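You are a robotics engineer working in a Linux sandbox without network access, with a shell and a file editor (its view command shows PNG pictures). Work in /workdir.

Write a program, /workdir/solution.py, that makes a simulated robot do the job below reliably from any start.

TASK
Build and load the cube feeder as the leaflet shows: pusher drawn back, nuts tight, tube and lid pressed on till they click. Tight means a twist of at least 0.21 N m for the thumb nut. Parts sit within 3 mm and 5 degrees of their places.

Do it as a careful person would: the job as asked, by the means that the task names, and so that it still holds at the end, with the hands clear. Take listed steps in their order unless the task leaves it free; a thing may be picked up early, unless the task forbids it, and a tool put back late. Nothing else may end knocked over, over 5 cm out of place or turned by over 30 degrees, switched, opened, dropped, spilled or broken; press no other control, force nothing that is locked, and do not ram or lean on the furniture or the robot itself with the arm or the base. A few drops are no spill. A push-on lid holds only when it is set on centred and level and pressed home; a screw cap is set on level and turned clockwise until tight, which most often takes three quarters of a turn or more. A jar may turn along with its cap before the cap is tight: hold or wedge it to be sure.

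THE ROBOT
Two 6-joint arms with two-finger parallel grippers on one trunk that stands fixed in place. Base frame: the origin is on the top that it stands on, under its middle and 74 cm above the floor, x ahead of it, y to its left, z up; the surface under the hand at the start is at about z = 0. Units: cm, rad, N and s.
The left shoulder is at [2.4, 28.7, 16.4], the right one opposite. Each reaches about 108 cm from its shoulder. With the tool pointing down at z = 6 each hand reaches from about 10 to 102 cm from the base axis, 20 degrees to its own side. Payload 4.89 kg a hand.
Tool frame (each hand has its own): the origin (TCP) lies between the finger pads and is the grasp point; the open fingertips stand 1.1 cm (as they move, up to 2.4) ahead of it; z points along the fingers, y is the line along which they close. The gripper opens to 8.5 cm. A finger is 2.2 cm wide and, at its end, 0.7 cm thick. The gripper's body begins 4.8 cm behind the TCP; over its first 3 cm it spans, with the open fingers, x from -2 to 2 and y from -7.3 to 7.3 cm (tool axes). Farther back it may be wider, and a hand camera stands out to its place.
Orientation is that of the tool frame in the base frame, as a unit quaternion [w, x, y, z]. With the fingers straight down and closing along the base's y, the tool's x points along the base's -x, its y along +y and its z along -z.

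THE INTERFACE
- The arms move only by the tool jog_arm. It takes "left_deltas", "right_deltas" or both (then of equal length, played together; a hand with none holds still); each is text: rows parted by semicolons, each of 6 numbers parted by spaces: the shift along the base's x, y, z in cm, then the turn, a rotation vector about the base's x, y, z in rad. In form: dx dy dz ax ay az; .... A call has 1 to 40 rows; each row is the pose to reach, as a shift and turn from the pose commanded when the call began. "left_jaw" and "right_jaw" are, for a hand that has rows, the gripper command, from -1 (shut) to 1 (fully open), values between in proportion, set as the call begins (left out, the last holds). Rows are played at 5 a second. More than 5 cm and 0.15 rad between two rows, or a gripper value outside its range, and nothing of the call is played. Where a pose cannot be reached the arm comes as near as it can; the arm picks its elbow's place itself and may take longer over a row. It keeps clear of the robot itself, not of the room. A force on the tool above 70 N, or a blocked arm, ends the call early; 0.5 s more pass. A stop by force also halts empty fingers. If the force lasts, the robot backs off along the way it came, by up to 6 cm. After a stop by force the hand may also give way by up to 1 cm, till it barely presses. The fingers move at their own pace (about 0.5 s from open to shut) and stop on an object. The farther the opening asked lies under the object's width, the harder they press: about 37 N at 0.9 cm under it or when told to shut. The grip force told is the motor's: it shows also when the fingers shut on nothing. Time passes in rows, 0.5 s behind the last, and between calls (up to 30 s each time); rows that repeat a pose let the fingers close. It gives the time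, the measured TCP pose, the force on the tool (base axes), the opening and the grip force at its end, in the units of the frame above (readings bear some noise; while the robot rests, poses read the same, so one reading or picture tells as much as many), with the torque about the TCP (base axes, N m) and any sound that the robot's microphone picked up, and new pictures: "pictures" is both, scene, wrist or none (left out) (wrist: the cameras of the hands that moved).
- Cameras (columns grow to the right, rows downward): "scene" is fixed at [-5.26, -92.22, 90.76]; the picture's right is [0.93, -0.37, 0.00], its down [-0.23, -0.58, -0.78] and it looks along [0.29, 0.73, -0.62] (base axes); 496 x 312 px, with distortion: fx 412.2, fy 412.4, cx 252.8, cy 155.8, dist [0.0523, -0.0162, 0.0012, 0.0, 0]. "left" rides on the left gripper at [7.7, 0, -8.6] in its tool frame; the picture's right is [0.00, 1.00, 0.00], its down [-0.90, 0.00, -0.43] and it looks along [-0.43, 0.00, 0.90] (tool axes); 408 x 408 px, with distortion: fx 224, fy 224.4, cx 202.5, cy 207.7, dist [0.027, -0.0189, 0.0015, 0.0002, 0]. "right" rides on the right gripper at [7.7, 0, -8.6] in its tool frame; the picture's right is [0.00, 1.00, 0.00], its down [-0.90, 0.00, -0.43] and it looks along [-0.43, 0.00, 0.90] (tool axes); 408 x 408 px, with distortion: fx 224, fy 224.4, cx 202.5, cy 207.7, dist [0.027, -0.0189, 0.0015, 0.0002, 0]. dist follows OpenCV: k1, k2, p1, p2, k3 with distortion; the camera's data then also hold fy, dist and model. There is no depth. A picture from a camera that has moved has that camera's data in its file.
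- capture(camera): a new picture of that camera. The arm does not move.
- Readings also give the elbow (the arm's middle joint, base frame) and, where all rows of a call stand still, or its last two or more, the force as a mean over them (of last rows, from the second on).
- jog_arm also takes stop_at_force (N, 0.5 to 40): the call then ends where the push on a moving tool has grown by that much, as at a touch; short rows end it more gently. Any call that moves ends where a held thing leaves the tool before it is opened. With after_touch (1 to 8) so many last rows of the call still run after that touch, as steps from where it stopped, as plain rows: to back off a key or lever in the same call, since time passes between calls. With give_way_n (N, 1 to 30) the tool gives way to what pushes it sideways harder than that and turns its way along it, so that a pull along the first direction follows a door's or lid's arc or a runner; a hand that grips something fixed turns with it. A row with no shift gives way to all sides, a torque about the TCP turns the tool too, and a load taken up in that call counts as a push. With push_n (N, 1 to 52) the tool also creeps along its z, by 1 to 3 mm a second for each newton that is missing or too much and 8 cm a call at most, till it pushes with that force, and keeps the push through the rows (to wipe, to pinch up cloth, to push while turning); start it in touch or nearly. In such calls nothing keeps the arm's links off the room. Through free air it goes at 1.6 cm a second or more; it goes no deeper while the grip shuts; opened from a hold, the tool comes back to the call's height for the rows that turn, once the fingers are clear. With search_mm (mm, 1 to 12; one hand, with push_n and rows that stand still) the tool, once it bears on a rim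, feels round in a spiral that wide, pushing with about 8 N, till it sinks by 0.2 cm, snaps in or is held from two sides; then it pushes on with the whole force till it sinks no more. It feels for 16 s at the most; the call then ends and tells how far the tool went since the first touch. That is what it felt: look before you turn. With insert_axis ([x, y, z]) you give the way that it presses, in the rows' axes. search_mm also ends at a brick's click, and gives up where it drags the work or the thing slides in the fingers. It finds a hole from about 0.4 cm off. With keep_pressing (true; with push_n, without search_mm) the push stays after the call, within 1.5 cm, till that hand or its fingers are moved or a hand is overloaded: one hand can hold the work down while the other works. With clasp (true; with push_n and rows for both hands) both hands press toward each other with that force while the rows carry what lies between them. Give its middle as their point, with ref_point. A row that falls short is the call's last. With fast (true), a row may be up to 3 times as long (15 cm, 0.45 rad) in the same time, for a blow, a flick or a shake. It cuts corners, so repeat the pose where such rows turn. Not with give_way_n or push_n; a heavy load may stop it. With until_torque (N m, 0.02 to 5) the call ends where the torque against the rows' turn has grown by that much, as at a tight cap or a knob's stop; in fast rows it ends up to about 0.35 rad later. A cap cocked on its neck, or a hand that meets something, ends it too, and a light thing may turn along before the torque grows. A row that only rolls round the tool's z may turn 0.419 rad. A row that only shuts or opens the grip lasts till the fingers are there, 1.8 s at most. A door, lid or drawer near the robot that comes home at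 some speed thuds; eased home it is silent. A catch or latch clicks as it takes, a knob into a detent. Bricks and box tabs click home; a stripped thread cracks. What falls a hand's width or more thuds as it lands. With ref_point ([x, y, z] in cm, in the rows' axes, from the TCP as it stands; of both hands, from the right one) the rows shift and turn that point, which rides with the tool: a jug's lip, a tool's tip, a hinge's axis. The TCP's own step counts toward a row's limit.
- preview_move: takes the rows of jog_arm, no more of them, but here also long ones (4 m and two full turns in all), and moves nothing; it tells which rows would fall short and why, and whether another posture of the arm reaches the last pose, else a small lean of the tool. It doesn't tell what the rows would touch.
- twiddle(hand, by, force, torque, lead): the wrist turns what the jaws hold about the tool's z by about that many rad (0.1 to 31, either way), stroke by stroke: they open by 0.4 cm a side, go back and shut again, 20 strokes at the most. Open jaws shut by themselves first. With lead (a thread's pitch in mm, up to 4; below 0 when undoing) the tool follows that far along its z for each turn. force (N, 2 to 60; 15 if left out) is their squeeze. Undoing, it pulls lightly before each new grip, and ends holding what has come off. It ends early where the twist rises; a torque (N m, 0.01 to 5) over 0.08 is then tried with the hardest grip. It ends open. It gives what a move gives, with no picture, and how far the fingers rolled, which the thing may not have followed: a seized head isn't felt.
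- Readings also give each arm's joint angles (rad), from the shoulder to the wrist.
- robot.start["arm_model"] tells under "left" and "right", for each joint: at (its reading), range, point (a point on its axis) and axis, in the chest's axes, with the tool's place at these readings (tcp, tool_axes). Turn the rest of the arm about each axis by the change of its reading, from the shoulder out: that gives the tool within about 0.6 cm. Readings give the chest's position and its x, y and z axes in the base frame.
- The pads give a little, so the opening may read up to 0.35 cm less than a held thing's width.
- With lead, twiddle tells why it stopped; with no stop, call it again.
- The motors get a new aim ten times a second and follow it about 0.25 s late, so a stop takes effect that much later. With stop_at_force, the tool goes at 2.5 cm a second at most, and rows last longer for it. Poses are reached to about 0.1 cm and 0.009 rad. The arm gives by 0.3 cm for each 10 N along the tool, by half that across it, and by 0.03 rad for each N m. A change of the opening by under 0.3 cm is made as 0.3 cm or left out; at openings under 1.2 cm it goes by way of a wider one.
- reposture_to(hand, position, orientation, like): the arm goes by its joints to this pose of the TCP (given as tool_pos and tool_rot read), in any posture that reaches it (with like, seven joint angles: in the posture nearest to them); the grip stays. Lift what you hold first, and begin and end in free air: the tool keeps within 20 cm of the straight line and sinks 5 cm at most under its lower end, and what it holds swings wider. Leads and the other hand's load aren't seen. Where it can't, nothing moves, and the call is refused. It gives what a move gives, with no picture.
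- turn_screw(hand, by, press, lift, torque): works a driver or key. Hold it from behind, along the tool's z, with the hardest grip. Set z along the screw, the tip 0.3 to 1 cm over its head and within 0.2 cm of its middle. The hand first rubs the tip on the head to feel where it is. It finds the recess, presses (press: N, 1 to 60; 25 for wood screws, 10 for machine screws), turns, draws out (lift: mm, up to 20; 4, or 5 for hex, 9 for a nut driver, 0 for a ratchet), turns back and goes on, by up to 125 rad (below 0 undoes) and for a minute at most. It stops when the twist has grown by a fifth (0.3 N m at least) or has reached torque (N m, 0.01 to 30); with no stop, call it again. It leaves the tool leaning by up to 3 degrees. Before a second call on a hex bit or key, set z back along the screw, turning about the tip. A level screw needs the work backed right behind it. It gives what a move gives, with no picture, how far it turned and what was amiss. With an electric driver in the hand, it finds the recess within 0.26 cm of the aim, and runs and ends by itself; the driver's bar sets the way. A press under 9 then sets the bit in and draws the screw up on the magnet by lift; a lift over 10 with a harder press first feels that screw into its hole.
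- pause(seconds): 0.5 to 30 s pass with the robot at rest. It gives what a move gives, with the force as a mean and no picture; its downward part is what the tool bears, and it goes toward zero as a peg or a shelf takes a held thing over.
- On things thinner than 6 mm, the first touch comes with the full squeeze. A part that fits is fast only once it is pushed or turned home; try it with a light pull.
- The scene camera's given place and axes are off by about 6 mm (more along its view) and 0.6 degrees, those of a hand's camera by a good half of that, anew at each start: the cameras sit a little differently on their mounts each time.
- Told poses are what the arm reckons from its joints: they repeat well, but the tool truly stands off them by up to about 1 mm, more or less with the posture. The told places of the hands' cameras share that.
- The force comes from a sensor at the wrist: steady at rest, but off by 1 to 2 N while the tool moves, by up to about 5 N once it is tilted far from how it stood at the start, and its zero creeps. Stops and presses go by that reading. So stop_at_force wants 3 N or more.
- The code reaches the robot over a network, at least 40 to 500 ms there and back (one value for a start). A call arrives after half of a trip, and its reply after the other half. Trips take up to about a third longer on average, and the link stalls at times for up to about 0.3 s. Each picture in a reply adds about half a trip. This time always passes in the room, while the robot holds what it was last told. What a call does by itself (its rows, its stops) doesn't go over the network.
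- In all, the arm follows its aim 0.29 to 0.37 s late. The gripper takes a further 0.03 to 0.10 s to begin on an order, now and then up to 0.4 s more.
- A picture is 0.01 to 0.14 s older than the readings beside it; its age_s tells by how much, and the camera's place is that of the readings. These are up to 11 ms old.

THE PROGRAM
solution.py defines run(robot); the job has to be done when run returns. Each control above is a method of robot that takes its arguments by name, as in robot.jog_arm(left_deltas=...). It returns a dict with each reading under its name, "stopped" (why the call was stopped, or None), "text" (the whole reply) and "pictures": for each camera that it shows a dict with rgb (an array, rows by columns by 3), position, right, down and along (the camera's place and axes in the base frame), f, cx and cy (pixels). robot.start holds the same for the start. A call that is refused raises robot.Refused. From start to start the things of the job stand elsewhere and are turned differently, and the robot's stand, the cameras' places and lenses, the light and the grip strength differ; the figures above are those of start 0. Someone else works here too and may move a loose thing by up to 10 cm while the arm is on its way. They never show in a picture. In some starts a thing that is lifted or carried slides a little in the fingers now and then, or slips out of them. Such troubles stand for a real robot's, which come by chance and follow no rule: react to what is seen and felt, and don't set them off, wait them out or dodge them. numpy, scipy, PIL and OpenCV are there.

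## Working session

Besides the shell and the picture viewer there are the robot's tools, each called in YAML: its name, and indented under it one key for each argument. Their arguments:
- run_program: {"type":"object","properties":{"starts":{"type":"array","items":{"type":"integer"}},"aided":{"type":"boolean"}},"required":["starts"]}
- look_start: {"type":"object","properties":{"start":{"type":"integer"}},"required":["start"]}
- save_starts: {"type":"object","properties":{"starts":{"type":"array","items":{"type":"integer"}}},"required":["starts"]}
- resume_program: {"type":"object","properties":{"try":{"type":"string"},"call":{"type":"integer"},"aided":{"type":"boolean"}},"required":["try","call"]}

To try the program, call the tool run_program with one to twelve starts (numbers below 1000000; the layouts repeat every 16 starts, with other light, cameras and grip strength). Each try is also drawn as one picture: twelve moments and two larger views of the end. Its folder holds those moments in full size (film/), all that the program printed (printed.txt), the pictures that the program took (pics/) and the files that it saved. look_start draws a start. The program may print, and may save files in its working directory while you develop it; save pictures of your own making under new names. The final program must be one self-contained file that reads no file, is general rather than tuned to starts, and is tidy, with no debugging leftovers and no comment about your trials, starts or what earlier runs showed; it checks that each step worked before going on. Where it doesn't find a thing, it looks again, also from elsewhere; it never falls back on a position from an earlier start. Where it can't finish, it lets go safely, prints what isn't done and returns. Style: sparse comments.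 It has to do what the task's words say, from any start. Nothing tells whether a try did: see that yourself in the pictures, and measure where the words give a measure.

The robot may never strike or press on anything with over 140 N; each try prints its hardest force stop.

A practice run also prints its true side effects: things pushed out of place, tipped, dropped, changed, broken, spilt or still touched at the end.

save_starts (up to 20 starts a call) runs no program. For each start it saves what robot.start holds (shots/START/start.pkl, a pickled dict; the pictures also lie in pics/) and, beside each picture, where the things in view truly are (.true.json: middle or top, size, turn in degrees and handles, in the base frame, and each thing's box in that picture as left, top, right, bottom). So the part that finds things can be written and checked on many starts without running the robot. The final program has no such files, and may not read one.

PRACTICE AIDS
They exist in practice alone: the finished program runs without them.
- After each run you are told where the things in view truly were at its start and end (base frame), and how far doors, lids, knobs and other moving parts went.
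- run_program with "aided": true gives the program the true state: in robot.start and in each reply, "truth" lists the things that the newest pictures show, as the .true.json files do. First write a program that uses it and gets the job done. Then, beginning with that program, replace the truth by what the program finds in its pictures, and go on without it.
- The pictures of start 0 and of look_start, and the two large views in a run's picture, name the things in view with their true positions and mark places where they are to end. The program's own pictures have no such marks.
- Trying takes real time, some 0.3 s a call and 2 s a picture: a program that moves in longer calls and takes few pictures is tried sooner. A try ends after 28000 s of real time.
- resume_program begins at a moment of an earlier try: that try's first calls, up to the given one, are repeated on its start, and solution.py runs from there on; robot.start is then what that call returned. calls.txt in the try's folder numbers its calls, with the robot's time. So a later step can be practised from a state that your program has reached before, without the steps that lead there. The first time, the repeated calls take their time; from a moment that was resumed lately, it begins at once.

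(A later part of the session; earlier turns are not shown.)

```bash
cd /workdir/dev && wc -l *.py && cat mk.sh && cat p1_geometry.py
```

```text
   28 base.py
   46 colstat.py
   37 dbg.py
   16 e1.py
   41 e2.py
   24 e3.py
   25 e4.py
   14 e5.py
   16 fit_base.py
   22 fit_fing.py
   27 fit_parts.py
  118 geo.py
   15 mont.py
  286 p1_geometry.py
  401 p2_vision.py
  271 p3_motion.py
  333 p4_task.py
    7 truth.py
   31 tsurvey.py
    9 v1.py
   12 x1.py
 1779 total
#!/bin/bash
# mk.sh [extra files]: build a dev solution
cd /workdir/dev; cat p1_geometry.py p2_vision.py p3_motion.py p4_task.py "$@" > ../solution.py; python3 -m py_compile ../solution.py
"""Builds and loads the cube feeder.

Every part is found in the hand cameras by fitting its 3-D model to the picture.
Poses are 4 x 4 matrices in the base frame; lengths are in cm, angles in rad.
"""
import itertools

import cv2
import numpy as np
from scipy.spatial.transform import Rotation

PI = np.pi
UP = np.array([0.0, 0.0, 1.0])
BOARD_TOP = 1.2
BOARD_SIZE = (26.0, 56.0)


# ---------------------------------------------------------------- geometry

def pose(p=(0, 0, 0), turn=(0, 0, 0)):
    T = np.eye(4)
    T[:3, :3] = Rotation.from_rotvec(turn).as_matrix()
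    T[:3, 3] = p
    return T


def rot_x(a):
    return pose(turn=(a, 0, 0))


def rot_y(a):
    return pose(turn=(0, a, 0))


def rot_z(a):
    return pose(turn=(0, 0, a))


def inv(T):
    out = np.eye(4)
    out[:3, :3] = T[:3, :3].T
    out[:3, 3] = -T[:3, :3].T @ T[:3, 3]
    return out


def apply(T, X):
    return np.asarray(X, float) @ T[:3, :3].T + T[:3, 3]


def placed(T, p):
    out = T.copy()
    out[:3, 3] = p
    return out


def shifted(T, d):
    return placed(T, T[:3, 3] + d)


def turn_between(A, B):
    return Rotation.from_matrix(B[:3, :3] @ A[:3, :3].T).as_rotvec()


def blend(A, B, s):
    return placed(pose(turn=s * turn_between(A, B)) @ A, (1 - s) * A[:3, 3] + s * B[:3, 3])


def norm(v):
    return float(np.linalg.norm(v))


def wrap(a, period=2 * PI):
    return (a + period / 2) % period - period / 2


def yaw_of(T):
    return float(np.arctan2(T[1, 0] - T[0, 1], T[0, 0] + T[1, 1]))


def tilt_of(T):
    return float(np.arccos(np.clip(T[2, 2], -1, 1)))


DOWN = rot_y(PI)


def polygon(x, y, r, n):
    a = np.arange(n) * 2 * PI / n
    return np.c_[x + r * np.cos(a), y + r * np.sin(a)]


class Solid:
    """A convex outline drawn up from z0 to z1."""

    def __init__(self, outline, z0, z1):
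        self.outline, self.z0, self.z1 = outline, z0, z1
        n = len(outline)
        e = np.roll(outline, -1, 0) - outline
        side = np.c_[e[:, 1], -e[:, 0]] / np.linalg.norm(e, axis=1)[:, None]
        self.normals = np.r_[np.c_[side, np.zeros(n)], [UP, -UP]]
        self.offsets = np.r_[(side * outline).sum(1), z1, -z0]
        self.corners = np.r_[np.c_[outline, np.full(n, z0)], np.c_[outline, np.full(n, z1)]]

    def distance(self, X):
        return (X @ self.normals.T - self.offsets).max(1)

    def blocks(self, X, eye, grow):
        a = self.offsets + grow - X @ self.normals.T
        b = (eye - X) @ self.normals.T
        t = a / np.where(np.abs(b) < 1e-9, 1e-9, b)
        leave = np.where(b > -1e-9, t, 1.0).min(1)
        enter = np.where(b <= -1e-9, t, 0.0).max(1)
        return leave > enter


def box(x0, x1, y0, y1, z0, z1):
    y0, y1 = sorted((y0, y1))
    return Solid(np.array([[x0, y0], [x1, y0], [x1, y1], [x0, y1]], float), z0, z1)


def frame(ax, ay, inner, z0, z1):
    return [box(-ax, ax, inner, ay, z0, z1), box(-ax, ax, -ay, -inner, z0, z1),
            box(inner, ax, -inner, inner, z0, z1), box(-ax, -inner, -inner, inner, z0, z1)]


class Shape:
    """Solids with points along their edges. Lines are drawn on top; clear solids hide nothing."""

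    def __init__(self, solids, lines=(), clear=(), step=0.16):
        self.solids, self.all_solids = solids, list(solids) + list(clear)
        self.corners = np.vstack([s.corners for s in self.all_solids])
        self.middle = (self.corners.min(0) + self.corners.max(0)) / 2
        self.radius = np.linalg.norm(self.corners - self.middle, axis=1).max()
        edges = []
        for s in solids:
            n = len(s.outline)
            for i in range(n):
                a, b = s.corners[[i, n + i]], s.corners[[(i + 1) % n, n + (i + 1) % n]]
                edges += [(a[0], b[0], 0), (a[1], b[1], 0), (a[0], a[1], int(n > 4))]
        for loop in lines:
            edges += [(a, b, 2) for a, b in zip(loop, np.roll(loop, -1, 0))]
        points, tangents, kinds = [], [], []
        for a, b, kind in edges:
            n = max(1, int(norm(b - a) / step))
            points.append(a + np.outer((np.arange(n) + 0.5) / n, b - a))
            tangents.append(np.tile((b - a) / norm(b - a), (n, 1)))
            kinds.append(np.full(n, kind))
        P, T, kind = np.vstack(points), np.vstack(tangents), np.concatenate(kinds)
        u = np.cross(T, UP)
        u[np.linalg.norm(u, axis=1) < 0.1] = (1, 0, 0)
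        v = np.cross(T, u)
        filled = sum((self.distance(P + 0.02 * (np.cos(a) * u + np.sin(a) * v), True) < 0).astype(int)
                     for a in (np.arange(8) + 0.5) * PI / 4)
        keep = (kind > 0) | ((filled != 4) & (filled < 8))
        self.points, self.tangents, self.smooth = P[keep], T[keep], kind[keep] == 1

    def distance(self, X, opaque=False):
        return np.min([s.distance(X) for s in (self.solids if opaque else self.all_solids)], axis=0)

    def blocks(self, X, eye, grow=-0.012):
        return np.any([s.blocks(X, eye, grow) for s in self.solids], axis=0)


def circle(x, y, r, z):
    return np.c_[polygon(x, y, r, 14), np.full(14, z)]


def square(a, z):
    return np.array([[-a, -a, z], [a, -a, z], [a, a, z], [-a, a, z]])


# ---------------------------------------------------------------- the kit

CHUTE_X, STUD_Y, STUD_TOP = 1.2, 4.0, 5.2
FLOOR, BLOCK_TOP, DECK = 0.8, 3.55, 4.35
TUBE_HEIGHT, CUBE_SIZE = 6.6, 2.5


def base_shape():
    solids = [box(-8.4, 8.4, -5.6, 5.6, 0, FLOOR), box(-8.07, -7.45, -2.1, 2.1, FLOOR, 2.0),
              box(6.85, 7.47, -2.1, 2.1, FLOOR, 1.4)]
    for s in (1, -1):
        solids += [box(-1.2, 3.6, 1.5 * s, 5.3 * s, FLOOR, BLOCK_TOP),
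                   box(-7.45, -1.2, 1.5 * s, 2.1 * s, FLOOR, 2.0),
                   box(3.6, 6.85, 1.5 * s, 2.1 * s, FLOOR, 1.4),
                   Solid(polygon(CHUTE_X, STUD_Y * s, 0.37, 10), BLOCK_TOP, STUD_TOP)]
    return Shape(solids, step=0.25)


def cube_shape():
    h = CUBE_SIZE / 2
    holes = [np.roll(circle(0, 0, 0.38, s * h), k, 1) + (0, 0, h) for s in (1, -1) for k in range(3)]
    return Shape([box(-h, h, -h, h, 0, 2 * h)], holes, step=0.12)


BASE = base_shape()
CUBE = cube_shape()
PUSHER = Shape([box(-3.5, 3.5, -1.4, 1.4, 0, 2.4), box(-3.5, -1.95, -1.4, 1.4, 2.4, 5.0)])
BRIDGE = Shape(frame(2.4, 5.3, 1.44, 0, 0.8) + frame(2.1, 2.1, 1.71, 0.8, 1.8),
               [circle(0, s * STUD_Y, 0.45, z) for s in (1, -1) for z in (0, 0.8)])
NUT = Shape([Solid(polygon(0, 0, 1.5, 12), 0, 1.5)], [circle(0, 0, 0.42, z) for z in (0, 1.5)], step=0.12)
TUBE = Shape(frame(2.0, 2.0, 1.62, 5.6, TUBE_HEIGHT), clear=[box(-1.66, 1.66, -1.66, 1.66, 0, 5.6)], step=0.12)
LID = Shape([box(-2.35, 2.35, -2.35, 2.35, 0, 1.1), Solid(polygon(0, 0, 0.92, 24), 1.1, 2.6)], step=0.12)


def spins(n):
    return [rot_z(2 * PI * k / n) for k in range(n)]


def about_middle(shape, turns):
    return [pose(shape.middle) @ R @ pose(-shape.middle) for R in turns]


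class Part:
    """A loose part. Its rests are the ways in which it may lie, each with the step and span of its turn."""

    def __init__(self, name, shape, colour, symmetries, rests):
        self.name, self.shape, self.colour = name, shape, colour
        self.symmetries = about_middle(shape, symmetries)
        self.rests = [rot_z(np.radians(a)) @ R for R, step, span in rests for a in np.arange(0, span, step)]
        self.pose = None
        self.fitted = False

    def most_upright(self, T):
        return max((T @ S for S in self.symmetries), key=lambda P: round(P[2, 2], 3))


def kit_parts():
    level, side, over = np.eye(4), rot_x(PI / 2), rot_x(PI)
    cube_faces = [level, over, side, rot_x(-PI / 2), rot_y(PI / 2), rot_y(-PI / 2)]
    parts = [
        Part("pusher", PUSHER, "orange", spins(1),
             [(R, 12, 360) for R in (level, side, rot_x(-PI / 2), rot_y(-PI / 2), rot_y(PI / 2), rot_y(PI + 0.45))]),
        Part("bridge", BRIDGE, "blue", spins(2),
             [(level, 10, 180), (over, 10, 180), (side, 15, 360), (rot_y(PI / 2), 12, 360), (rot_x(PI + 0.3), 12, 360)]),
        Part("tube", TUBE, "orange", spins(4), [(level, 10, 90), (over, 10, 90), (rot_x(PI / 2 - 0.06), 12, 360)]),
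        Part("lid", LID, "dark", spins(4), [(level, 10, 90), (over, 10, 90), (side, 20, 360), (rot_x(2.3), 20, 360)])]
    for name in ("first nut", "second nut"):
        parts.append(Part(name, NUT, "dark", spins(12) + [S @ over for S in spins(12)],
                          [(level, 10, 30), (rot_x(0.45), 45, 360), (rot_x(0.9), 30, 360), (side, 30, 180)]))
    for colour in ("red", "yellow", "green"):
        parts.append(Part(colour + " cube", CUBE, colour, [F @ S for F in cube_faces for S in spins(4)],
                          [(level, 10, 90), (rot_x(0.5), 20, 360)]))
    return {part.name: part for part in parts}


# ---------------------------------------------------------------- the gripper

FULL_OPEN = 8.5
CAMERA = pose((7.7, 0, -8.6)) @ rot_y(-0.4445) @ rot_z(PI / 2)


def reach_of(width):
    """How far the fingertips stand ahead of the TCP at this opening."""
    return np.sqrt(5.7 ** 2 - (width / 2 - 0.6) ** 2) - 3.33


def finger_solids(width):
    y, tip = width / 2, reach_of(width)
    out = []
    for s in (1, -1):
        out += [box(-1.1, 1.1, s * y, s * (y + 0.75), tip - 3.75, tip),
                box(-0.75, 0.75, s * (y + 0.7), s * (y + 1.45), tip - 4.5, tip - 1.2),
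                box(-1.9, 1.9, s * y, s * (y + 2.0), tip - 6.5, tip - 3.9),
                box(-1.4, 1.4, s * (y + 1.5), s * (y + 3.2), tip - 7.0, tip - 4.9)]
    return out


def skin(solid, step):
    low, high = solid.corners.min(0), solid.corners.max(0)
    axes = [np.linspace(a, b, int(np.ceil((b - a) / step)) + 1) for a, b in zip(low, high)]
    X = np.array(list(itertools.product(*axes)))
    return X[np.abs(solid.distance(X)) < 1e-6]


def ring_points(r, heights):
    return np.vstack([np.c_[polygon(0, 0, r, 12), np.full(12, z)] for z in heights])


HAND_BODY = np.vstack([skin(box(-2, 2, -7.3, 7.3, -9, -4.8), 2.0), skin(box(2, 10.5, -3, 3, -13, -7.2), 2.0),
                       ring_points(4.3, (-8, -11, -14, -17)), ring_points(6.0, (-20, -24, -28))])


def hand_points(width):
    steps = (0.55, 1.1, 1.5, 2.0) * 2
    return np.vstack([skin(s, step) for s, step in zip(finger_solids(width), steps)] + [HAND_BODY])
```

```bash
cd /workdir/dev && cat p2_vision.py
```

```text
# ---------------------------------------------------------------- pictures

class Eye:
    """What has been learnt about a hand camera: its mount error, lens scale and the board's colour in it."""

    def __init__(self):
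        self.mount, self.zoom, self.tint = np.eye(4), 1.0, None


def step_up(x, width):
    return np.clip(0.5 + x / width, 0, 1)


class View:
    def __init__(self, picture, tool, width, eye):
        self.tool, self.width, self.eye = tool, width, eye
        self.lens = [float(picture[k]) for k in ("f", "fy", "cx", "cy")] + list(picture["dist"])
        u, _, vt = np.linalg.svd(np.array([picture["right"], picture["down"], picture["along"]], float).T)
        self.told = pose(picture["position"])
        self.told[:3, :3] = u @ vt
        self.image = cv2.GaussianBlur(np.asarray(picture["rgb"], np.float32), (0, 0), 0.6)
        self.size = np.array(self.image.shape[1::-1])
        self.fingers = finger_solids(width)
        self.free = self._free_pixels()
        self.masks = self._classify()

    @property
    def camera(self):
        return self.told @ self.eye.mount

    def project(self, X):
        f, fy, cx, cy, k1, k2, p1, p2, k3 = self.lens
        Y = apply(inv(self.camera), np.atleast_2d(X))
        depth = np.maximum(Y[:, 2], 0.3)
        x, y = Y[:, 0] / depth, Y[:, 1] / depth
        r2 = np.minimum(x * x + y * y, 2.0)
        g = 1 + r2 * (k1 + r2 * (k2 + r2 * k3))
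        return np.c_[f * (x * g + 2 * p1 * x * y + p2 * (r2 + 2 * x * x)),
                     fy * (y * g + p1 * (r2 + 2 * y * y) + 2 * p2 * x * y)] * self.eye.zoom + (cx, cy)

    def point_at(self, uv, z):
        f, fy, cx, cy = self.lens[:4]
        K = np.array([[f * self.eye.zoom, 0, cx], [0, fy * self.eye.zoom, cy], [0, 0, 1]])
        xy = cv2.undistortPoints(np.array([[uv]], float), K, np.array(self.lens[4:], float))[0, 0]
        origin, ray = self.camera[:3, 3], self.camera[:3, :3] @ np.r_[xy, 1]
        return origin + ray * (z - origin[2]) / min(ray[2], -0.05)

    def scale_at(self, point):
        return self.lens[0] / max(apply(inv(self.camera), point)[2], 1.0)

    def draw(self, solids, T):
        mask = np.zeros(self.image.shape[:2], np.uint8)
        uv = np.clip(self.project(apply(T, np.vstack([s.corners for s in solids]))), -2000, 2000)
        for corners in np.split(uv, np.cumsum([len(s.corners) for s in solids])[:-1]):
            cv2.fillConvexPoly(mask, cv2.convexHull(np.round(corners * 16).astype(np.int32)), 1, shift=4)
        return mask

    def lookup(self, mask, uv):
        ij = np.round(uv).astype(int)
        inside = ((ij >= 3) & (ij < self.size - 3)).all(1)
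        ij = np.clip(ij, 0, self.size - 1)
        return np.where(inside, mask[ij[:, 1], ij[:, 0]], 0)

    def sees(self, X):
        return self.lookup(self.free, self.project(X)) > 0

    def _free_pixels(self):
        flanks = [box(-1, 1, s * self.width / 2, s * 16, -6, reach_of(self.width) - 4.4) for s in (1, -1)]
        hand = self.draw(self.fingers + flanks, self.tool)
        hand[int(0.92 * self.size[1]):] = 1
        return 1 - cv2.dilate(hand, np.ones((9, 9), np.uint8))

    def _classify(self):
        """Soft masks of the kit's colours, from log colour ratios taken against the board's."""
        logs = np.log(cv2.GaussianBlur(self.image, (0, 0), 0.5) + 4)
        u, v, light = logs[..., 0] - logs[..., 1], logs[..., 2] - logs[..., 1], logs.mean(2)
        usable = (self.free > 0) & (light > 4.0)
        if self.eye.tint is None:
            counts, us, vs = np.histogram2d(u[usable], v[usable], 20, [(-0.4, -0.04), (-0.25, 0.2)])
            i, j = np.unravel_index(cv2.GaussianBlur(counts, (0, 0), 1).argmax(), counts.shape)
            self.eye.tint = np.array([us[i:i + 2].mean(), vs[j:j + 2].mean()])
        board = usable & (np.hypot(u - self.eye.tint[0], v - self.eye.tint[1]) < 0.05)
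        if board.sum() > 8000:
            self.eye.tint = np.array([np.median(u[board]), np.median(v[board])])
        u, v = u - self.eye.tint[0], v - self.eye.tint[1]
        ground = board | (usable & (np.hypot(u - 0.32, v + 0.33) < 0.1))
        light = light - (np.median(light[ground]) if ground.sum() > 500 else 5.0)
        around = cv2.morphologyEx(np.minimum(light, 0.05), cv2.MORPH_CLOSE, np.ones((61, 61), np.uint8))
        shade = np.maximum(around, -0.3) - light
        grey = step_up(v + 0.2, 0.08) * step_up(0.16 - v, 0.08) * step_up(u + 0.12, 0.08) * step_up(0.36 - u, 0.08)
        masks = {
            "blue": step_up(v - 0.14, 0.1),
            "green": step_up(-u - 0.17, 0.15) * step_up(-v - 0.14, 0.1),
            "red": step_up(u - 0.58, 0.2) * step_up(v + 0.42, 0.1),
            "yellow": step_up(-v - 0.62, 0.15) * step_up(0.45 - u, 0.06) * step_up(u + 0.05, 0.1),
            "orange": step_up(-v - 0.54, 0.12) * step_up(u - 0.37, 0.06),
            "dark": grey * step_up(shade - 0.42 + 2 * (np.minimum(u, 0.14) - 0.06), 0.15),
            "white": grey * step_up(u - 0.06, 0.04) * step_up(light + 0.12, 0.15),
            "board": step_up(0.075 - np.hypot(u, v), 0.04) * step_up(0.6 - shade, 0.15),
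            "wood": step_up(0.15 - np.hypot(u - 0.32, v + 0.33), 0.05)}
        return {name: mask.astype(np.float32) for name, mask in masks.items()}


# ---------------------------------------------------------------- model fitting

def visible_edges(view, shape, T, blockers, held):
    """The model's edge points that show in this view, with their pixels and their normals there."""
    X, eye = apply(T, shape.points), view.camera[:3, 3]
    uv = view.project(X)
    keep = np.flatnonzero(view.lookup(np.ones_like(view.free) if held else view.free, uv))
    own_eye = apply(inv(T), eye)
    P = shape.points[keep]
    ray = (P - own_eye) / np.linalg.norm(P - own_eye, axis=1)[:, None]
    hidden = shape.blocks(P, own_eye) | (shape.smooth[keep] & (shape.distance(P + 0.03 * ray, True) < 0))
    keep = keep[~hidden]
    for other, place in blockers:
        back = inv(place)
        keep = keep[~other.blocks(apply(back, X[keep]), apply(back, eye), 0.1)]
    if held:
        back = inv(view.tool)
        for finger in view.fingers:
            keep = keep[~finger.blocks(apply(back, X[keep]), apply(back, eye), 0.1)]
    along = view.project(X[keep] + 0.02 * shape.tangents[keep] @ T[:3, :3].T) - uv[keep]
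    length = np.linalg.norm(along, axis=1)
    long = length > 0.006 * view.scale_at(T[:3, 3])
    normals = np.c_[-along[long, 1], along[long, 0]] / length[long, None]
    return X[keep[long]], uv[keep[long]], normals


def nearest_edges(image, uv, normals, reach, falling):
    """Offset and strength of the best step in the image along each normal."""
    s = np.arange(-reach - 1, reach + 1.01, 0.25)
    tangents = normals[:, ::-1] * (-1, 1)
    line = uv[:, None] + s[None, :, None] * normals[:, None]
    profile = sum(cv2.remap(image, (line + k * tangents[:, None]).astype(np.float32), None, cv2.INTER_CUBIC,
                            borderMode=cv2.BORDER_REPLICATE) for k in (-1, 0, 1)) / 3
    change = profile[:, :-4] - profile[:, 4:]
    g = 60 * change if falling else np.linalg.norm(change, axis=2)
    s = s[2:-2]
    peak = (g[:, 1:-1] >= g[:, :-2]) & (g[:, 1:-1] > g[:, 2:])
    merit = np.where(peak, np.sqrt(np.maximum(g[:, 1:-1], 0)) * np.exp(-(s[1:-1] / reach) ** 2), 0)
    i, j = np.arange(len(uv)), merit.argmax(1) + 1
    a, b, c = g[i, j - 1], g[i, j], g[i, j + 1]
    offset = s[j] + 0.125 * np.clip((a - c) / np.minimum(a - 2 * b + c, -1e-6), -1, 1)
    return offset, np.where(merit.max(1) > 0, b, 0)


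def measure(view, shape, T, reach, colour=None, blockers=(), held=False):
    """Edge offsets in pixels, their weights, and how they change with the point's place.

    With a colour, only the outline is matched, to that colour's mask."""
    X, uv, normals = visible_edges(view, shape, T, blockers, held)
    if colour and len(X):
        mask = view.draw(shape.solids, T)
        side = view.lookup(mask, uv - 1.5 * normals).astype(int) - view.lookup(mask, uv + 1.5 * normals)
        X, uv, normals = X[side != 0], uv[side != 0], (normals * side[:, None])[side != 0]
    if not len(X):
        return X, np.zeros(0), np.zeros(0), np.zeros((0, 3)), np.zeros(0)
    offset, strength = nearest_edges(view.masks[colour] if colour else view.image, uv, normals, reach, bool(colour))
    Y = apply(inv(view.camera), X)
    radial = (normals * Y[:, :2]).sum(1) / Y[:, 2]
    slope = (np.c_[normals, -radial] * (view.lens[0] / Y[:, 2:])) @ view.camera[:3, :3].T
    return X, offset, np.clip((strength - 3) / 10, 0, 1), slope, radial * view.lens[0]


def robust_step(J, offset, weight, reach, prior, pull):
    """Least squares that discounts stray edges. The prior is a weight matrix that draws the step to pull."""
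    step = np.zeros(J.shape[1])
    for scale in (reach, 0.5 * reach, 0.3 * reach, 0.3 * reach):
        w = weight / (1 + ((offset - J @ step) / scale) ** 2)
        step = np.linalg.solve(J.T @ (J * w[:, None]) + prior, J.T @ (w * offset) + prior @ pull)
    return step


def nudged(T, pivot, step):
    return pose(pivot + step[:3], step[3:6]) @ pose(-pivot) @ T


LOOSE = (3, 3, 1, 0.4, 0.4, 1)
FLAT = (3, 3, 0.004, 0.0003, 0.0003, 1)


def align(shape, T, views, reaches, spread=LOOSE, anchor=None, axes=np.eye(3), **options):
    """Moves the model onto the pictures' edges, held near anchor by spread (shifts, turns) along axes."""
    anchor = T if anchor is None else anchor
    A = np.kron(np.eye(2), axes)
    prior = A @ np.diag(1 / np.square(spread)) @ A.T
    for reach in reaches:
        pivot = apply(T, shape.middle)
        X, offset, weight, slope, _ = map(np.concatenate, zip(*[measure(v, shape, T, reach, **options) for v in views]))
        J = np.c_[slope, np.cross(X - pivot, slope)]
        pull = np.r_[apply(anchor, shape.middle) - pivot, turn_between(T, anchor)]
        T = nudged(T, pivot, robust_step(J, offset, weight, reach, prior, pull))
    return T


def support(shape, T, views, **options):
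    """The share of the model's visible edges that the pictures bear out."""
    _, offset, weight, _, _ = map(np.concatenate, zip(*[measure(v, shape, T, 1.5, **options) for v in views]))
    return float((np.minimum(2 * weight, 1) * np.exp(-(offset / 0.9) ** 2)).sum() / max(len(offset), 25))


def stencil(view, shape, T):
    """The model's silhouette and a band around it."""
    inside = view.draw(shape.solids, T)
    size = 2 * int(np.clip(0.35 * view.scale_at(T[:3, 3]), 2, 6)) + 1
    return inside, cv2.dilate(inside, np.ones((size, size), np.uint8)) - inside


def open_pixels(view, blockers):
    free = view.free
    for other, place in blockers:
        free = free & (1 - view.draw(other.solids, place))
    return free


def coverage(part, T, views, blockers=()):
    """How well the silhouette is filled with the part's colour, less what spills over: 1 at best."""
    scores = []
    for view in views:
        free, mask = open_pixels(view, blockers) > 0, view.masks[part.colour]
        inside, band = (m > 0 for m in stencil(view, part.shape, T))
        if (inside & free).sum() > max(20, 0.4 * inside.sum()) and (band & free).any():
            scores.append(mask[inside & free].mean() - mask[band & free].mean())
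    return float(np.mean(scores)) if scores else 0.0


def rest_at(shape, R, xy, floor):
    corners = apply(R, shape.corners)
    middle = apply(R, shape.middle)
    return placed(R, (xy[0] - middle[0], xy[1] - middle[1], floor - corners[:, 2].min()))


def slide_to_match(part, T, view, signed, radius):
    """Shifts the model over the ground to where its silhouette best matches the mask."""
    inside, band = stencil(view, part.shape, T)
    x, y, w, h = cv2.boundingRect(inside + band)
    if inside.sum() < 10:
        return -1.0, T
    kernel = (inside / inside.sum() - band / max(band.sum(), 1))[y:y + h, x:x + w].astype(np.float32)
    centre = apply(T, np.vstack([s.corners for s in part.shape.solids]).mean(0))
    r = int(min(radius * view.scale_at(centre), 60))
    match = cv2.matchTemplate(signed[y + 60 - r:y + 60 + h + r, x + 60 - r:x + 60 + w + r], kernel, cv2.TM_CCORR)
    _, score, _, best = cv2.minMaxLoc(match)
    return score, shifted(T, view.point_at(view.project(centre)[0] + best - r, centre[2]) - centre)


def recognise(part, views, uv, floor, blockers=(), finalists=6, seed=None):
    """The best pose of the part near pixel uv of the first view, and its score."""
    first, shape = views[0], part.shape
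    mask = np.where(open_pixels(first, blockers) > 0, first.masks[part.colour], np.float32(0.3))
    mask = cv2.copyMakeBorder(mask, 60, 60, 60, 60, cv2.BORDER_CONSTANT, value=0.3)
    tried = []
    for R in part.rests:
        T = rest_at(shape, R, (0, 0), floor)
        centre = apply(T, np.vstack([s.corners for s in shape.solids]).mean(0))
        score, T = slide_to_match(part, shifted(T, first.point_at(uv, centre[2]) - centre), first, mask, 2.0)
        tried.append((score, T))
    tried = sorted(tried, key=lambda t: -t[0])[:5 * finalists]
    tried = sorted(tried, key=lambda t: -t[0] - 2 * coverage(part, t[1], views[1:], blockers))
    starts = [] if seed is None else [seed]
    for _, T in tried:
        if len(starts) < finalists and all(turn_apart(part, T, S) > 0.3 for S in starts):
            starts.append(T)
    results = []
    for T in starts:
        px = np.clip(0.6 * first.scale_at(T[:3, 3]), 4, 10)
        T = align(shape, T, views, (px, px, 0.7 * px, 0.5 * px, 2.5), colour=part.colour, blockers=blockers)
        T = align(shape, T, views, (2.5, 2, 1.5, 1.2), blockers=blockers)
        lowest = apply(T, shape.corners)[:, 2].min()
        afloat = max(0, lowest - max(floor, BOARD_TOP) - 0.6, -0.6 - lowest)
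        score = (coverage(part, T, views, blockers) + support(shape, T, views, blockers=blockers)) / 2
        results.append((score - 0.15 * afloat - 0.02 * tilt_of(part.most_upright(T)), part.most_upright(T)))
    return max(results, key=lambda r: r[0])


def turn_apart(part, A, B):
    traces = [np.sum((A @ S)[:3, :3] * B[:3, :3]) for S in part.symmetries]
    return float(np.arccos(np.clip((max(traces) - 1) / 2, -1, 1)))


def blobs(view, part, blockers=()):
    """Pixels at the middles of patches of the part's colour that are about its size."""
    mask = ((view.masks[part.colour] > 0.5) & (open_pixels(view, blockers) > 0)).astype(np.uint8)
    mask = cv2.morphologyEx(mask, cv2.MORPH_OPEN, np.ones((2, 2), np.uint8))
    count, labels, stats, middles = cv2.connectedComponentsWithStats(mask)
    full = PI * part.shape.radius ** 2
    found = []
    for k in range(1, count):
        scale = view.scale_at(view.point_at(middles[k], 2.0))
        area = stats[k, cv2.CC_STAT_AREA] / scale ** 2
        if 0.06 * full < area < 6 * full:
            found.append(middles[k])
        if 0.9 * full < area < 6 * full:
            pixels = np.argwhere(labels == k)[:, ::-1]
            axis = np.linalg.svd(pixels - middles[k], full_matrices=False)[2][0]
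            side = (pixels - middles[k]) @ axis > 0
            found += [pixels[side].mean(0), pixels[~side].mean(0)]
    return found


def calibrate(eye, shape, T, views, height_spread):
    """Fits the camera's mount and lens scale along with the pose of a thing seen from several sides."""
    anchor = T
    spread = np.r_[3, 3, height_spread, 0.01, 0.01, 1, 0.5, 0.5, 0.7, 0.01, 0.01, 0.01, 0.003]
    for reach in (8, 6, 4, 3, 2, 1.5, 1.2, 1.2):
        pivot, rows = apply(T, shape.middle), []
        for view in views:
            X, offset, weight, slope, radial = measure(view, shape, T, reach)
            own_slope, Y = slope @ view.camera[:3, :3], apply(inv(view.camera), X)
            rows.append((np.c_[slope, np.cross(X - pivot, slope), -own_slope, -np.cross(Y, own_slope), radial],
                         offset, 0.1 * weight))
        pull = np.r_[apply(anchor, shape.middle) - pivot, turn_between(T, anchor),
                     -eye.mount[:3, 3], turn_between(eye.mount, np.eye(4)), 1 - eye.zoom]
        step = robust_step(*map(np.concatenate, zip(*rows)), reach, np.diag(1 / spread ** 2), pull)
        T = nudged(T, pivot, step)
        eye.mount = eye.mount @ pose(step[6:9], step[9:12])
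        eye.zoom += step[12]
    return T


# ---------------------------------------------------------------- maps of the bench

CELL = 0.4
MAP_X, MAP_Y = np.arange(4, 76, CELL), np.arange(-70, 60, CELL)


def cell_point(i, j):
    return np.array([MAP_X[0] + CELL * i, MAP_Y[0] + CELL * j])


def ground_map(views, names, z):
    """The named colours' share as seen on the level z, and whether each cell was seen at all."""
    x, y = np.meshgrid(MAP_X, MAP_Y, indexing="ij")
    X = np.c_[x.ravel(), y.ravel(), np.full(x.size, z)]
    total, weight = np.zeros(x.size), np.zeros(x.size)
    for view in views:
        uv = view.project(X)
        eye = view.camera[:3, 3]
        w = view.lookup(view.free, uv) * ((eye[2] - z) / np.linalg.norm(X - eye, axis=1)) ** 12
        total += w * view.lookup(sum(view.masks[name] for name in names), uv)
        weight += w
    return (total / np.maximum(weight, 1e-9)).reshape(x.shape).astype(np.float32), weight.reshape(x.shape) > 0


def largest_patch(share, closing):
    mask = cv2.morphologyEx((share > 0.5).astype(np.uint8), cv2.MORPH_OPEN, np.ones((3, 3), np.uint8))
    mask = cv2.morphologyEx(mask, cv2.MORPH_CLOSE, np.ones((closing, closing), np.uint8))
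    count, labels, stats, _ = cv2.connectedComponentsWithStats(mask)
    if count < 2:
        return np.zeros((0, 2))
    return cell_point(*np.nonzero(labels == 1 + stats[1:, cv2.CC_STAT_AREA].argmax())).T


def find_board(views):
    cells = largest_patch(ground_map(views, ["board"], BOARD_TOP)[0], 9)
    if len(cells) * CELL ** 2 < 600:
        return None
    middle, sides, angle = cv2.minAreaRect(cells.astype(np.float32))
    if abs(max(sides) - BOARD_SIZE[1]) > 5:
        return None
    return pose((*middle, 0), (0, 0, wrap(np.radians(angle) + (PI / 2 if sides[0] > sides[1] else 0), PI)))


def find_leaflet(views):
    """The pose of the middle of the leaflet's lower edge, x pointing behind it."""
    cells = largest_patch(ground_map(views, ["white"], 0.0)[0], 3)
    if len(cells) * CELL ** 2 < 150:
        return None
    ys = np.unique(cells[:, 1])
    xs = np.array([cells[cells[:, 1] == y, 0].min() for y in ys])
    lines = [(slope, x - slope * y) for slope in np.arange(-0.3, 0.3, 0.01) for x, y in zip(xs[::6], ys[::6])]
    near = max((np.abs(xs - slope * ys - x0) < 0.45 for slope, x0 in lines), key=np.sum)
    slope, x0 = np.polyfit(ys[near], xs[near], 1)
    y = (ys[near].min() + ys[near].max()) / 2
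    return pose((x0 + slope * y - CELL / 2, y, 0), (0, 0, -np.arctan(slope)))


def base_guesses(views):
    """Likely poses of the base, from its dark plate and its light blocks and walls."""
    x, y = np.meshgrid(*[np.arange(-28, 29) * CELL] * 2, indexing="ij")
    layers = [ground_map(views, names, BOARD_TOP + z)[0]
              for names, z in ((["dark"], FLOOR), (["white", "blue"], BLOCK_TOP), (["white"], 1.8))]
    guesses = []
    for yaw in np.radians(np.arange(0, 360, 5)):
        a, b = x * np.cos(yaw) + y * np.sin(yaw), np.abs(y * np.cos(yaw) - x * np.sin(yaw))
        plate, middle = (np.abs(a) < 8.4) & (b < 5.6), np.abs(a - CHUTE_X) < 2.4
        rim = (np.abs(a) < 9.6) & (b < 6.8) & ~plate
        wings = plate & ~middle & (b > 2.3)
        blocks = middle & (b > 1.5) & (b < 5.3)
        walls = ~middle & (np.abs(a + 0.3) < 7.8) & (b < 2.1) & ((b > 1.5) | (np.abs(a + 0.3) > 7.15))
        pairs = ((wings, rim), (blocks, wings), (walls, wings))
        score = sum(cv2.filter2D(layer, -1, (on / on.sum() - off / off.sum()).astype(np.float32))
                    for layer, (on, off) in zip(layers, pairs))
        i, j = np.unravel_index(score.argmax(), score.shape)
        guesses.append((score[i, j], pose((*cell_point(i, j), BOARD_TOP), (0, 0, yaw))))
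    guesses.sort(key=lambda g: -g[0])
    best = [T for score, T in guesses[:2] if score > 0.7]
    return best + [T @ pose((shift, 0, 0)) @ rot_z(PI) for T in best[:1] for shift in (0, 2 * CHUTE_X)]
```

```bash
cd /workdir/dev && cat p3_motion.py
```

```text
# ---------------------------------------------------------------- arms

class Trouble(Exception):
    """A step did not go as planned and may be tried again."""


def screw(point, axis, angle):
    T = np.eye(4)
    T[:3, :3] = cv2.Rodrigues(axis * angle)[0]
    T[:3, 3] = point - T[:3, :3] @ point
    return T


class Arm:
    def __init__(self, robot, side):
        self.robot, self.side, self.eye = robot, side, Eye()
        self.sign = 1 if side == "left" else -1
        self.reply = robot.start
        self.part = self.grip = None
        self.calibrated = False
        model = robot.start["arm_model"][side]
        chest = pose(robot.start["chest position"])
        chest[:3, :3] = np.array(robot.start["chest axes"], float).T
        self.live = [i for i, axis in enumerate(model["axis"]) if norm(axis) > 0.5]
        self.points = apply(chest, np.array(model["point"])[self.live])
        self.axes = np.array([chest[:3, :3] @ model["axis"][i] / norm(model["axis"][i]) for i in self.live])
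        self.q0, self.range = np.array(model["at"])[self.live], np.array(model["range"])[self.live]
        self.tool0 = self.tool
        self.roll_sign = np.sign(self.axes[-1] @ self.tool0[:3, 2])

    def reading(self, name):
        return self.reply[f"{self.side}_{name}"]

    @property
    def tool(self):
        w, x, y, z = self.reading("tool_rot")
        return pose(self.reading("tool_pos"), Rotation.from_quat([x, y, z, w]).as_rotvec())

    @property
    def width(self):
        return float(np.clip(self.reading("grip_width"), 0, FULL_OPEN))

    @property
    def force(self):
        return np.array(self.reading("force"), float)

    @property
    def joints(self):
        return np.array(self.reading("joint angles"), float)[self.live]

    def forward(self, q):
        T, columns = np.eye(4), []
        for point, axis, angle in zip(self.points, self.axes, q - self.q0):
            columns.append((apply(T, point), T[:3, :3] @ axis))
            T = T @ screw(point, axis, angle)
        T = T @ self.tool0
        points, axes = map(np.array, zip(*columns))
        return T, np.c_[np.cross(axes, T[:3, 3] - points) / 30, axes].T

    def solve(self, goal, margin=0.06):
        """Joint angles for this tool pose in the arm's own posture, or None where it is out of reach."""
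        q = self.q0.copy()
        q[-1] += self.roll_sign * yaw_of(inv(self.tool0) @ goal)
        for _ in range(40):
            T, J = self.forward(q)
            error = np.r_[(goal[:3, 3] - T[:3, 3]) / 30, turn_between(T, goal)]
            if norm(error) < 2e-3:
                q[-1] = wrap(q[-1])
                within = (q > self.range[:, 0] + margin) & (q < self.range[:, 1] - margin)
                return q if within.all() and abs(np.sin(q[4])) > 0.35 else None
            step = np.linalg.solve(J.T @ J + 1e-3 * np.eye(6), J.T @ error)
            q += step / max(1, np.abs(step).max() / 0.4)
        return None

    def call(self, control, **arguments):
        try:
            self.reply = getattr(self.robot, control)(**arguments)
        except self.robot.Refused as refusal:
            raise Trouble(f"{control} was refused: {refusal}")
        return self.reply

    def rows(self, goals):
        start = self.tool
        return ";".join(" ".join(f"{v:.4f}" for v in np.r_[T[:3, 3] - start[:3, 3], turn_between(start, T)])
                        for T in goals)

    def jog(self, goals, width=None, **options):
        if width is not None:
            options[f"{self.side}_jaw"] = float(np.clip(2 * width / FULL_OPEN - 1, -1, 1))
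        return self.call("jog_arm", **{f"{self.side}_deltas": self.rows(goals)}, **options)

    def line(self, A, B, roll=0.0, stride=4.0):
        """Poses from A to B, on which the wrist's last joint takes the given roll."""
        unrolled = B @ rot_z(-roll)
        turn = norm(turn_between(A, unrolled)) + abs(roll)
        n = int(np.ceil(max(norm(B[:3, 3] - A[:3, 3]) / stride, turn / 0.12, 1)))
        return [blend(A, unrolled, s) @ rot_z(s * roll) for s in np.arange(1, n + 1) / n]

    def follow(self, goals, width=None):
        goals = list(goals)
        while goals:
            start = self.tool
            n = 1
            while n < min(len(goals), 40) and norm(turn_between(start, goals[n])) < 2.5:
                n += 1
            stopped = self.jog(goals[:n], width)["stopped"]
            if stopped:
                raise Trouble(f"the {self.side} arm was stopped: {stopped}")
            goals = goals[n:]

    def move(self, goal, width=None, stride=4.0):
        self.follow(self.line(self.tool, goal, stride=stride), width)

    def set_width(self, width):
        self.follow([self.tool] * 3, width)

    def feel(self, goal, force, stride=0.3):
        """Goes toward goal till the tool meets that force; tells whether it did."""
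        stride = max(stride, norm(goal[:3, 3] - self.tool[:3, 3]) / 38)
        stopped = self.jog(self.line(self.tool, goal, stride=stride), stop_at_force=force)["stopped"]
        if stopped and "force" not in stopped:
            raise Trouble(f"the {self.side} arm was stopped: {stopped}")
        return bool(stopped)

    def settle(self, goal, point=(0, 0, 0), tolerance=0.035):
        """Trims the pose till this point of the tool stands over its goal."""
        for trial in range(7):
            error = apply(goal, point) - apply(self.tool, point)
            turn = turn_between(self.tool, goal)
            if norm(error[:2]) < tolerance + 0.004 * trial and abs(error[2]) < 0.12 and norm(turn) < 0.008:
                return
            gain = 1.0 if norm(error) > 0.15 else 0.7
            step = np.r_[gain * error, turn * (norm(turn) > 0.005)]
            self.move(nudged(self.tool, apply(self.tool, point), step), stride=1.0)

    def look(self):
        picture = self.call("capture", camera=self.side)["pictures"][self.side]
        return View(picture, self.tool, self.width, self.eye)


# ---------------------------------------------------------------- what is in the way

BOARD = Shape([box(-BOARD_SIZE[0] / 2, BOARD_SIZE[0] / 2, -BOARD_SIZE[1] / 2, BOARD_SIZE[1] / 2, -1, BOARD_TOP)], step=9)
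LEAFLET = Shape([Solid(np.array([[-0.2, -1], [20, -1], [14, 27], [13, 27], [-0.2, 0.5]]), -21.5, 21.5)], step=9)


class Bench:
    """Where things are, and how near a set of points comes to them."""

    def __init__(self):
        self.parts = kit_parts()
        self.board = self.leaflet = self.base = None
        self.clutter = np.zeros((len(MAP_X), len(MAP_Y)), np.float32)

    def assembly(self, without=None):
        return [(BASE, self.base)] + [(p.shape, p.pose) for p in self.parts.values() if p.fitted and p is not without]

    def things(self, without=None):
        things = [(p.shape, p.pose) for p in self.parts.values() if p.pose is not None and p is not without]
        if self.base is not None:
            things.append((BASE, self.base))
        if self.leaflet is not None:
            things.append((LEAFLET, self.leaflet @ rot_x(PI / 2)))
        return things

    def ground_gap(self, X):
        gap = X[:, 2]
        return gap if self.board is None else np.minimum(gap, BOARD.distance(apply(inv(self.board), X)))

    def gap(self, X, without=None):
        """Each point's distance from the nearest thing, the table and the board aside; 3 at most."""
        cells = np.round((X[:, :2] - cell_point(0, 0)) / CELL).astype(int)
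        cells = np.clip(cells, 0, np.array(self.clutter.shape) - 1)
        heights = self.clutter[cells[:, 0], cells[:, 1]]
        gap = np.where(heights > 0, np.minimum(X[:, 2] - heights, 3.0), 3.0)
        for shape, T in self.things(without):
            local = apply(inv(T), X)
            near = np.linalg.norm(local - shape.middle, axis=1) < shape.radius + 3
            if near.any():
                gap[near] = np.minimum(gap[near], shape.distance(local[near]))
        return gap

    def room(self, T, points, without=None):
        """The hand's distance from the ground and from things, with more asked for its body."""
        X, extra = apply(T, points), np.clip(-0.2 * (points[:, 2] + 1), 0, 0.8)
        return (self.ground_gap(X) - extra).min(), (self.gap(X, without) - extra).min()

    def level_at(self, point):
        inside = self.board is not None and BOARD.distance(apply(inv(self.board), [[*point[:2], 0]]))[0] < 0
        return BOARD_TOP if inside else 0.0

    def in_work_area(self, point):
        if BOARD.distance(apply(inv(self.board), [[*point[:2], 0]]))[0] > 16:
            return False
        x, y, _ = apply(inv(self.leaflet), point)
        return abs(y) > 21 or x < 0.5 * point[2] - 0.5

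    def note_clutter(self, views):
        """Takes whatever is neither table, board nor part of the kit as standing in the way."""
        ground, seen = ground_map(views, ["wood", "board"], 0.6)
        cells = np.argwhere(seen & (ground < 0.3))
        X = np.c_[cell_point(*cells.T).T, np.zeros(len(cells))]
        known = BOARD.distance(apply(inv(self.board), X)) < 1
        for view in views:
            drawn = sum(view.draw(shape.all_solids, T) for shape, T in self.things())
            known |= view.lookup(cv2.dilate(drawn, np.ones((7, 7), np.uint8)), view.project(X + 0.6 * UP)) > 0
        mask = np.zeros(ground.shape, np.uint8)
        mask[tuple(cells[~known].T)] = 1
        depth = cv2.distanceTransform(cv2.morphologyEx(mask, cv2.MORPH_OPEN, np.ones((2, 2), np.uint8)), cv2.DIST_L2, 3)
        heights = np.where(depth > 0, np.clip(3.5 * (depth * CELL - 0.6), 1.4, 8), 0).astype(np.float32)
        self.clutter = cv2.dilate(heights, np.ones((3, 3), np.uint8))


# ---------------------------------------------------------------- grasps

X_AXIS, Y_AXIS = np.eye(3)[:2]


class Grasp:
    """The pads close along axis on a point of the part; their tips pass it by depth along approach."""

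    def __init__(self, point, axis, width, approach, depth, play=0.8):
        self.width, self.depth = width, depth
        self.opening = min(width + 2 * play, FULL_OPEN)
        self.tool = pose(np.asarray(point, float) + (depth - reach_of(width)) * approach)
        self.tool[:3, :3] = np.c_[np.cross(axis, approach), axis, approach]


def round_axes(n):
    return [R[:3, 0] for R in spins(n)]


def fitting_grasps(part):
    """Grasps from straight above, with which the part can be put in its place."""
    point, axes, width, depth = {
        PUSHER: ((-2.4, 0, 2.6), [Y_AXIS, -Y_AXIS], 2.8, 1.0),
        BRIDGE: ((0, 0, 1.4), round_axes(4), 4.2, 0.42),
        NUT: ((0, 0, 0.9), round_axes(24)[1::2], 2.9, 0.45),
        TUBE: ((0, 0, 6.1), round_axes(4), 4.0, 0.9),
        CUBE: ((0, 0, 2.0), round_axes(4), 2.5, 0.5),
        LID: ((0, 0, 0.7), round_axes(4), 4.7, 0.45)}[part.shape]
    return [Grasp(point, axis, width, -UP, depth, play) for play in (0.9, 0.45) for axis in axes]


def pinches(part):
    """Every pair of faces that the pads can hold: their middle, their normal and their distance."""
    return {
        PUSHER: [((-1.5, 0, 1.3), Y_AXIS, 2.8), ((-2.72, 0, 3.4), Y_AXIS, 2.8), ((-2.72, 0, 3.8), X_AXIS, 1.55),
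                 ((0, 0, 1.3), X_AXIS, 7.0), ((0.8, 0, 1.2), UP, 2.4)],
        BRIDGE: [((0, 0, 1.4), X_AXIS, 4.2), ((0, 0, 1.4), Y_AXIS, 4.2)]
        + [((0, y, 0.4), X_AXIS, 4.8) for y in (0, -3.8, 3.8)] + [((0, y, 0.4), UP, 0.8) for y in (-4, 4)],
        NUT: [((0, 0, 0.75), axis, 2.9) for axis in round_axes(24)[1:12:2]] + [((0, 0, 0.75), UP, 1.5)],
        TUBE: [((0, 0, z), axis, w) for axis in (X_AXIS, Y_AXIS) for z, w in ((6.1, 4.0), (3.3, 3.3), (1.2, 3.3))],
        CUBE: [((0, 0, 1.25), axis, 2.5) for axis in (X_AXIS, Y_AXIS, UP)],
        LID: [((0, 0, 0.6), axis, 4.7) for axis in (X_AXIS, Y_AXIS)]
        + [((0, 0, 1.9), axis, 1.85) for axis in round_axes(8)[:4]]}[part.shape]


def handling_grasps(part):
    """Grasps from all round each pinch, for setting a part down elsewhere or another way up."""
    for point, axis, width in pinches(part):
        first = X_AXIS if abs(axis[2]) > 0.5 else -UP
        for sense, lean, depth in itertools.product((1, -1), np.radians(np.arange(0, 360, 15)), (0.9, 0.45, 0.15, -0.1)):
            approach = pose(turn=axis * lean)[:3, :3] @ first
            yield Grasp(point, sense * axis, width, approach, depth, 0.7)


def lean_of(tool):
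    return PI - tilt_of(tool)
```

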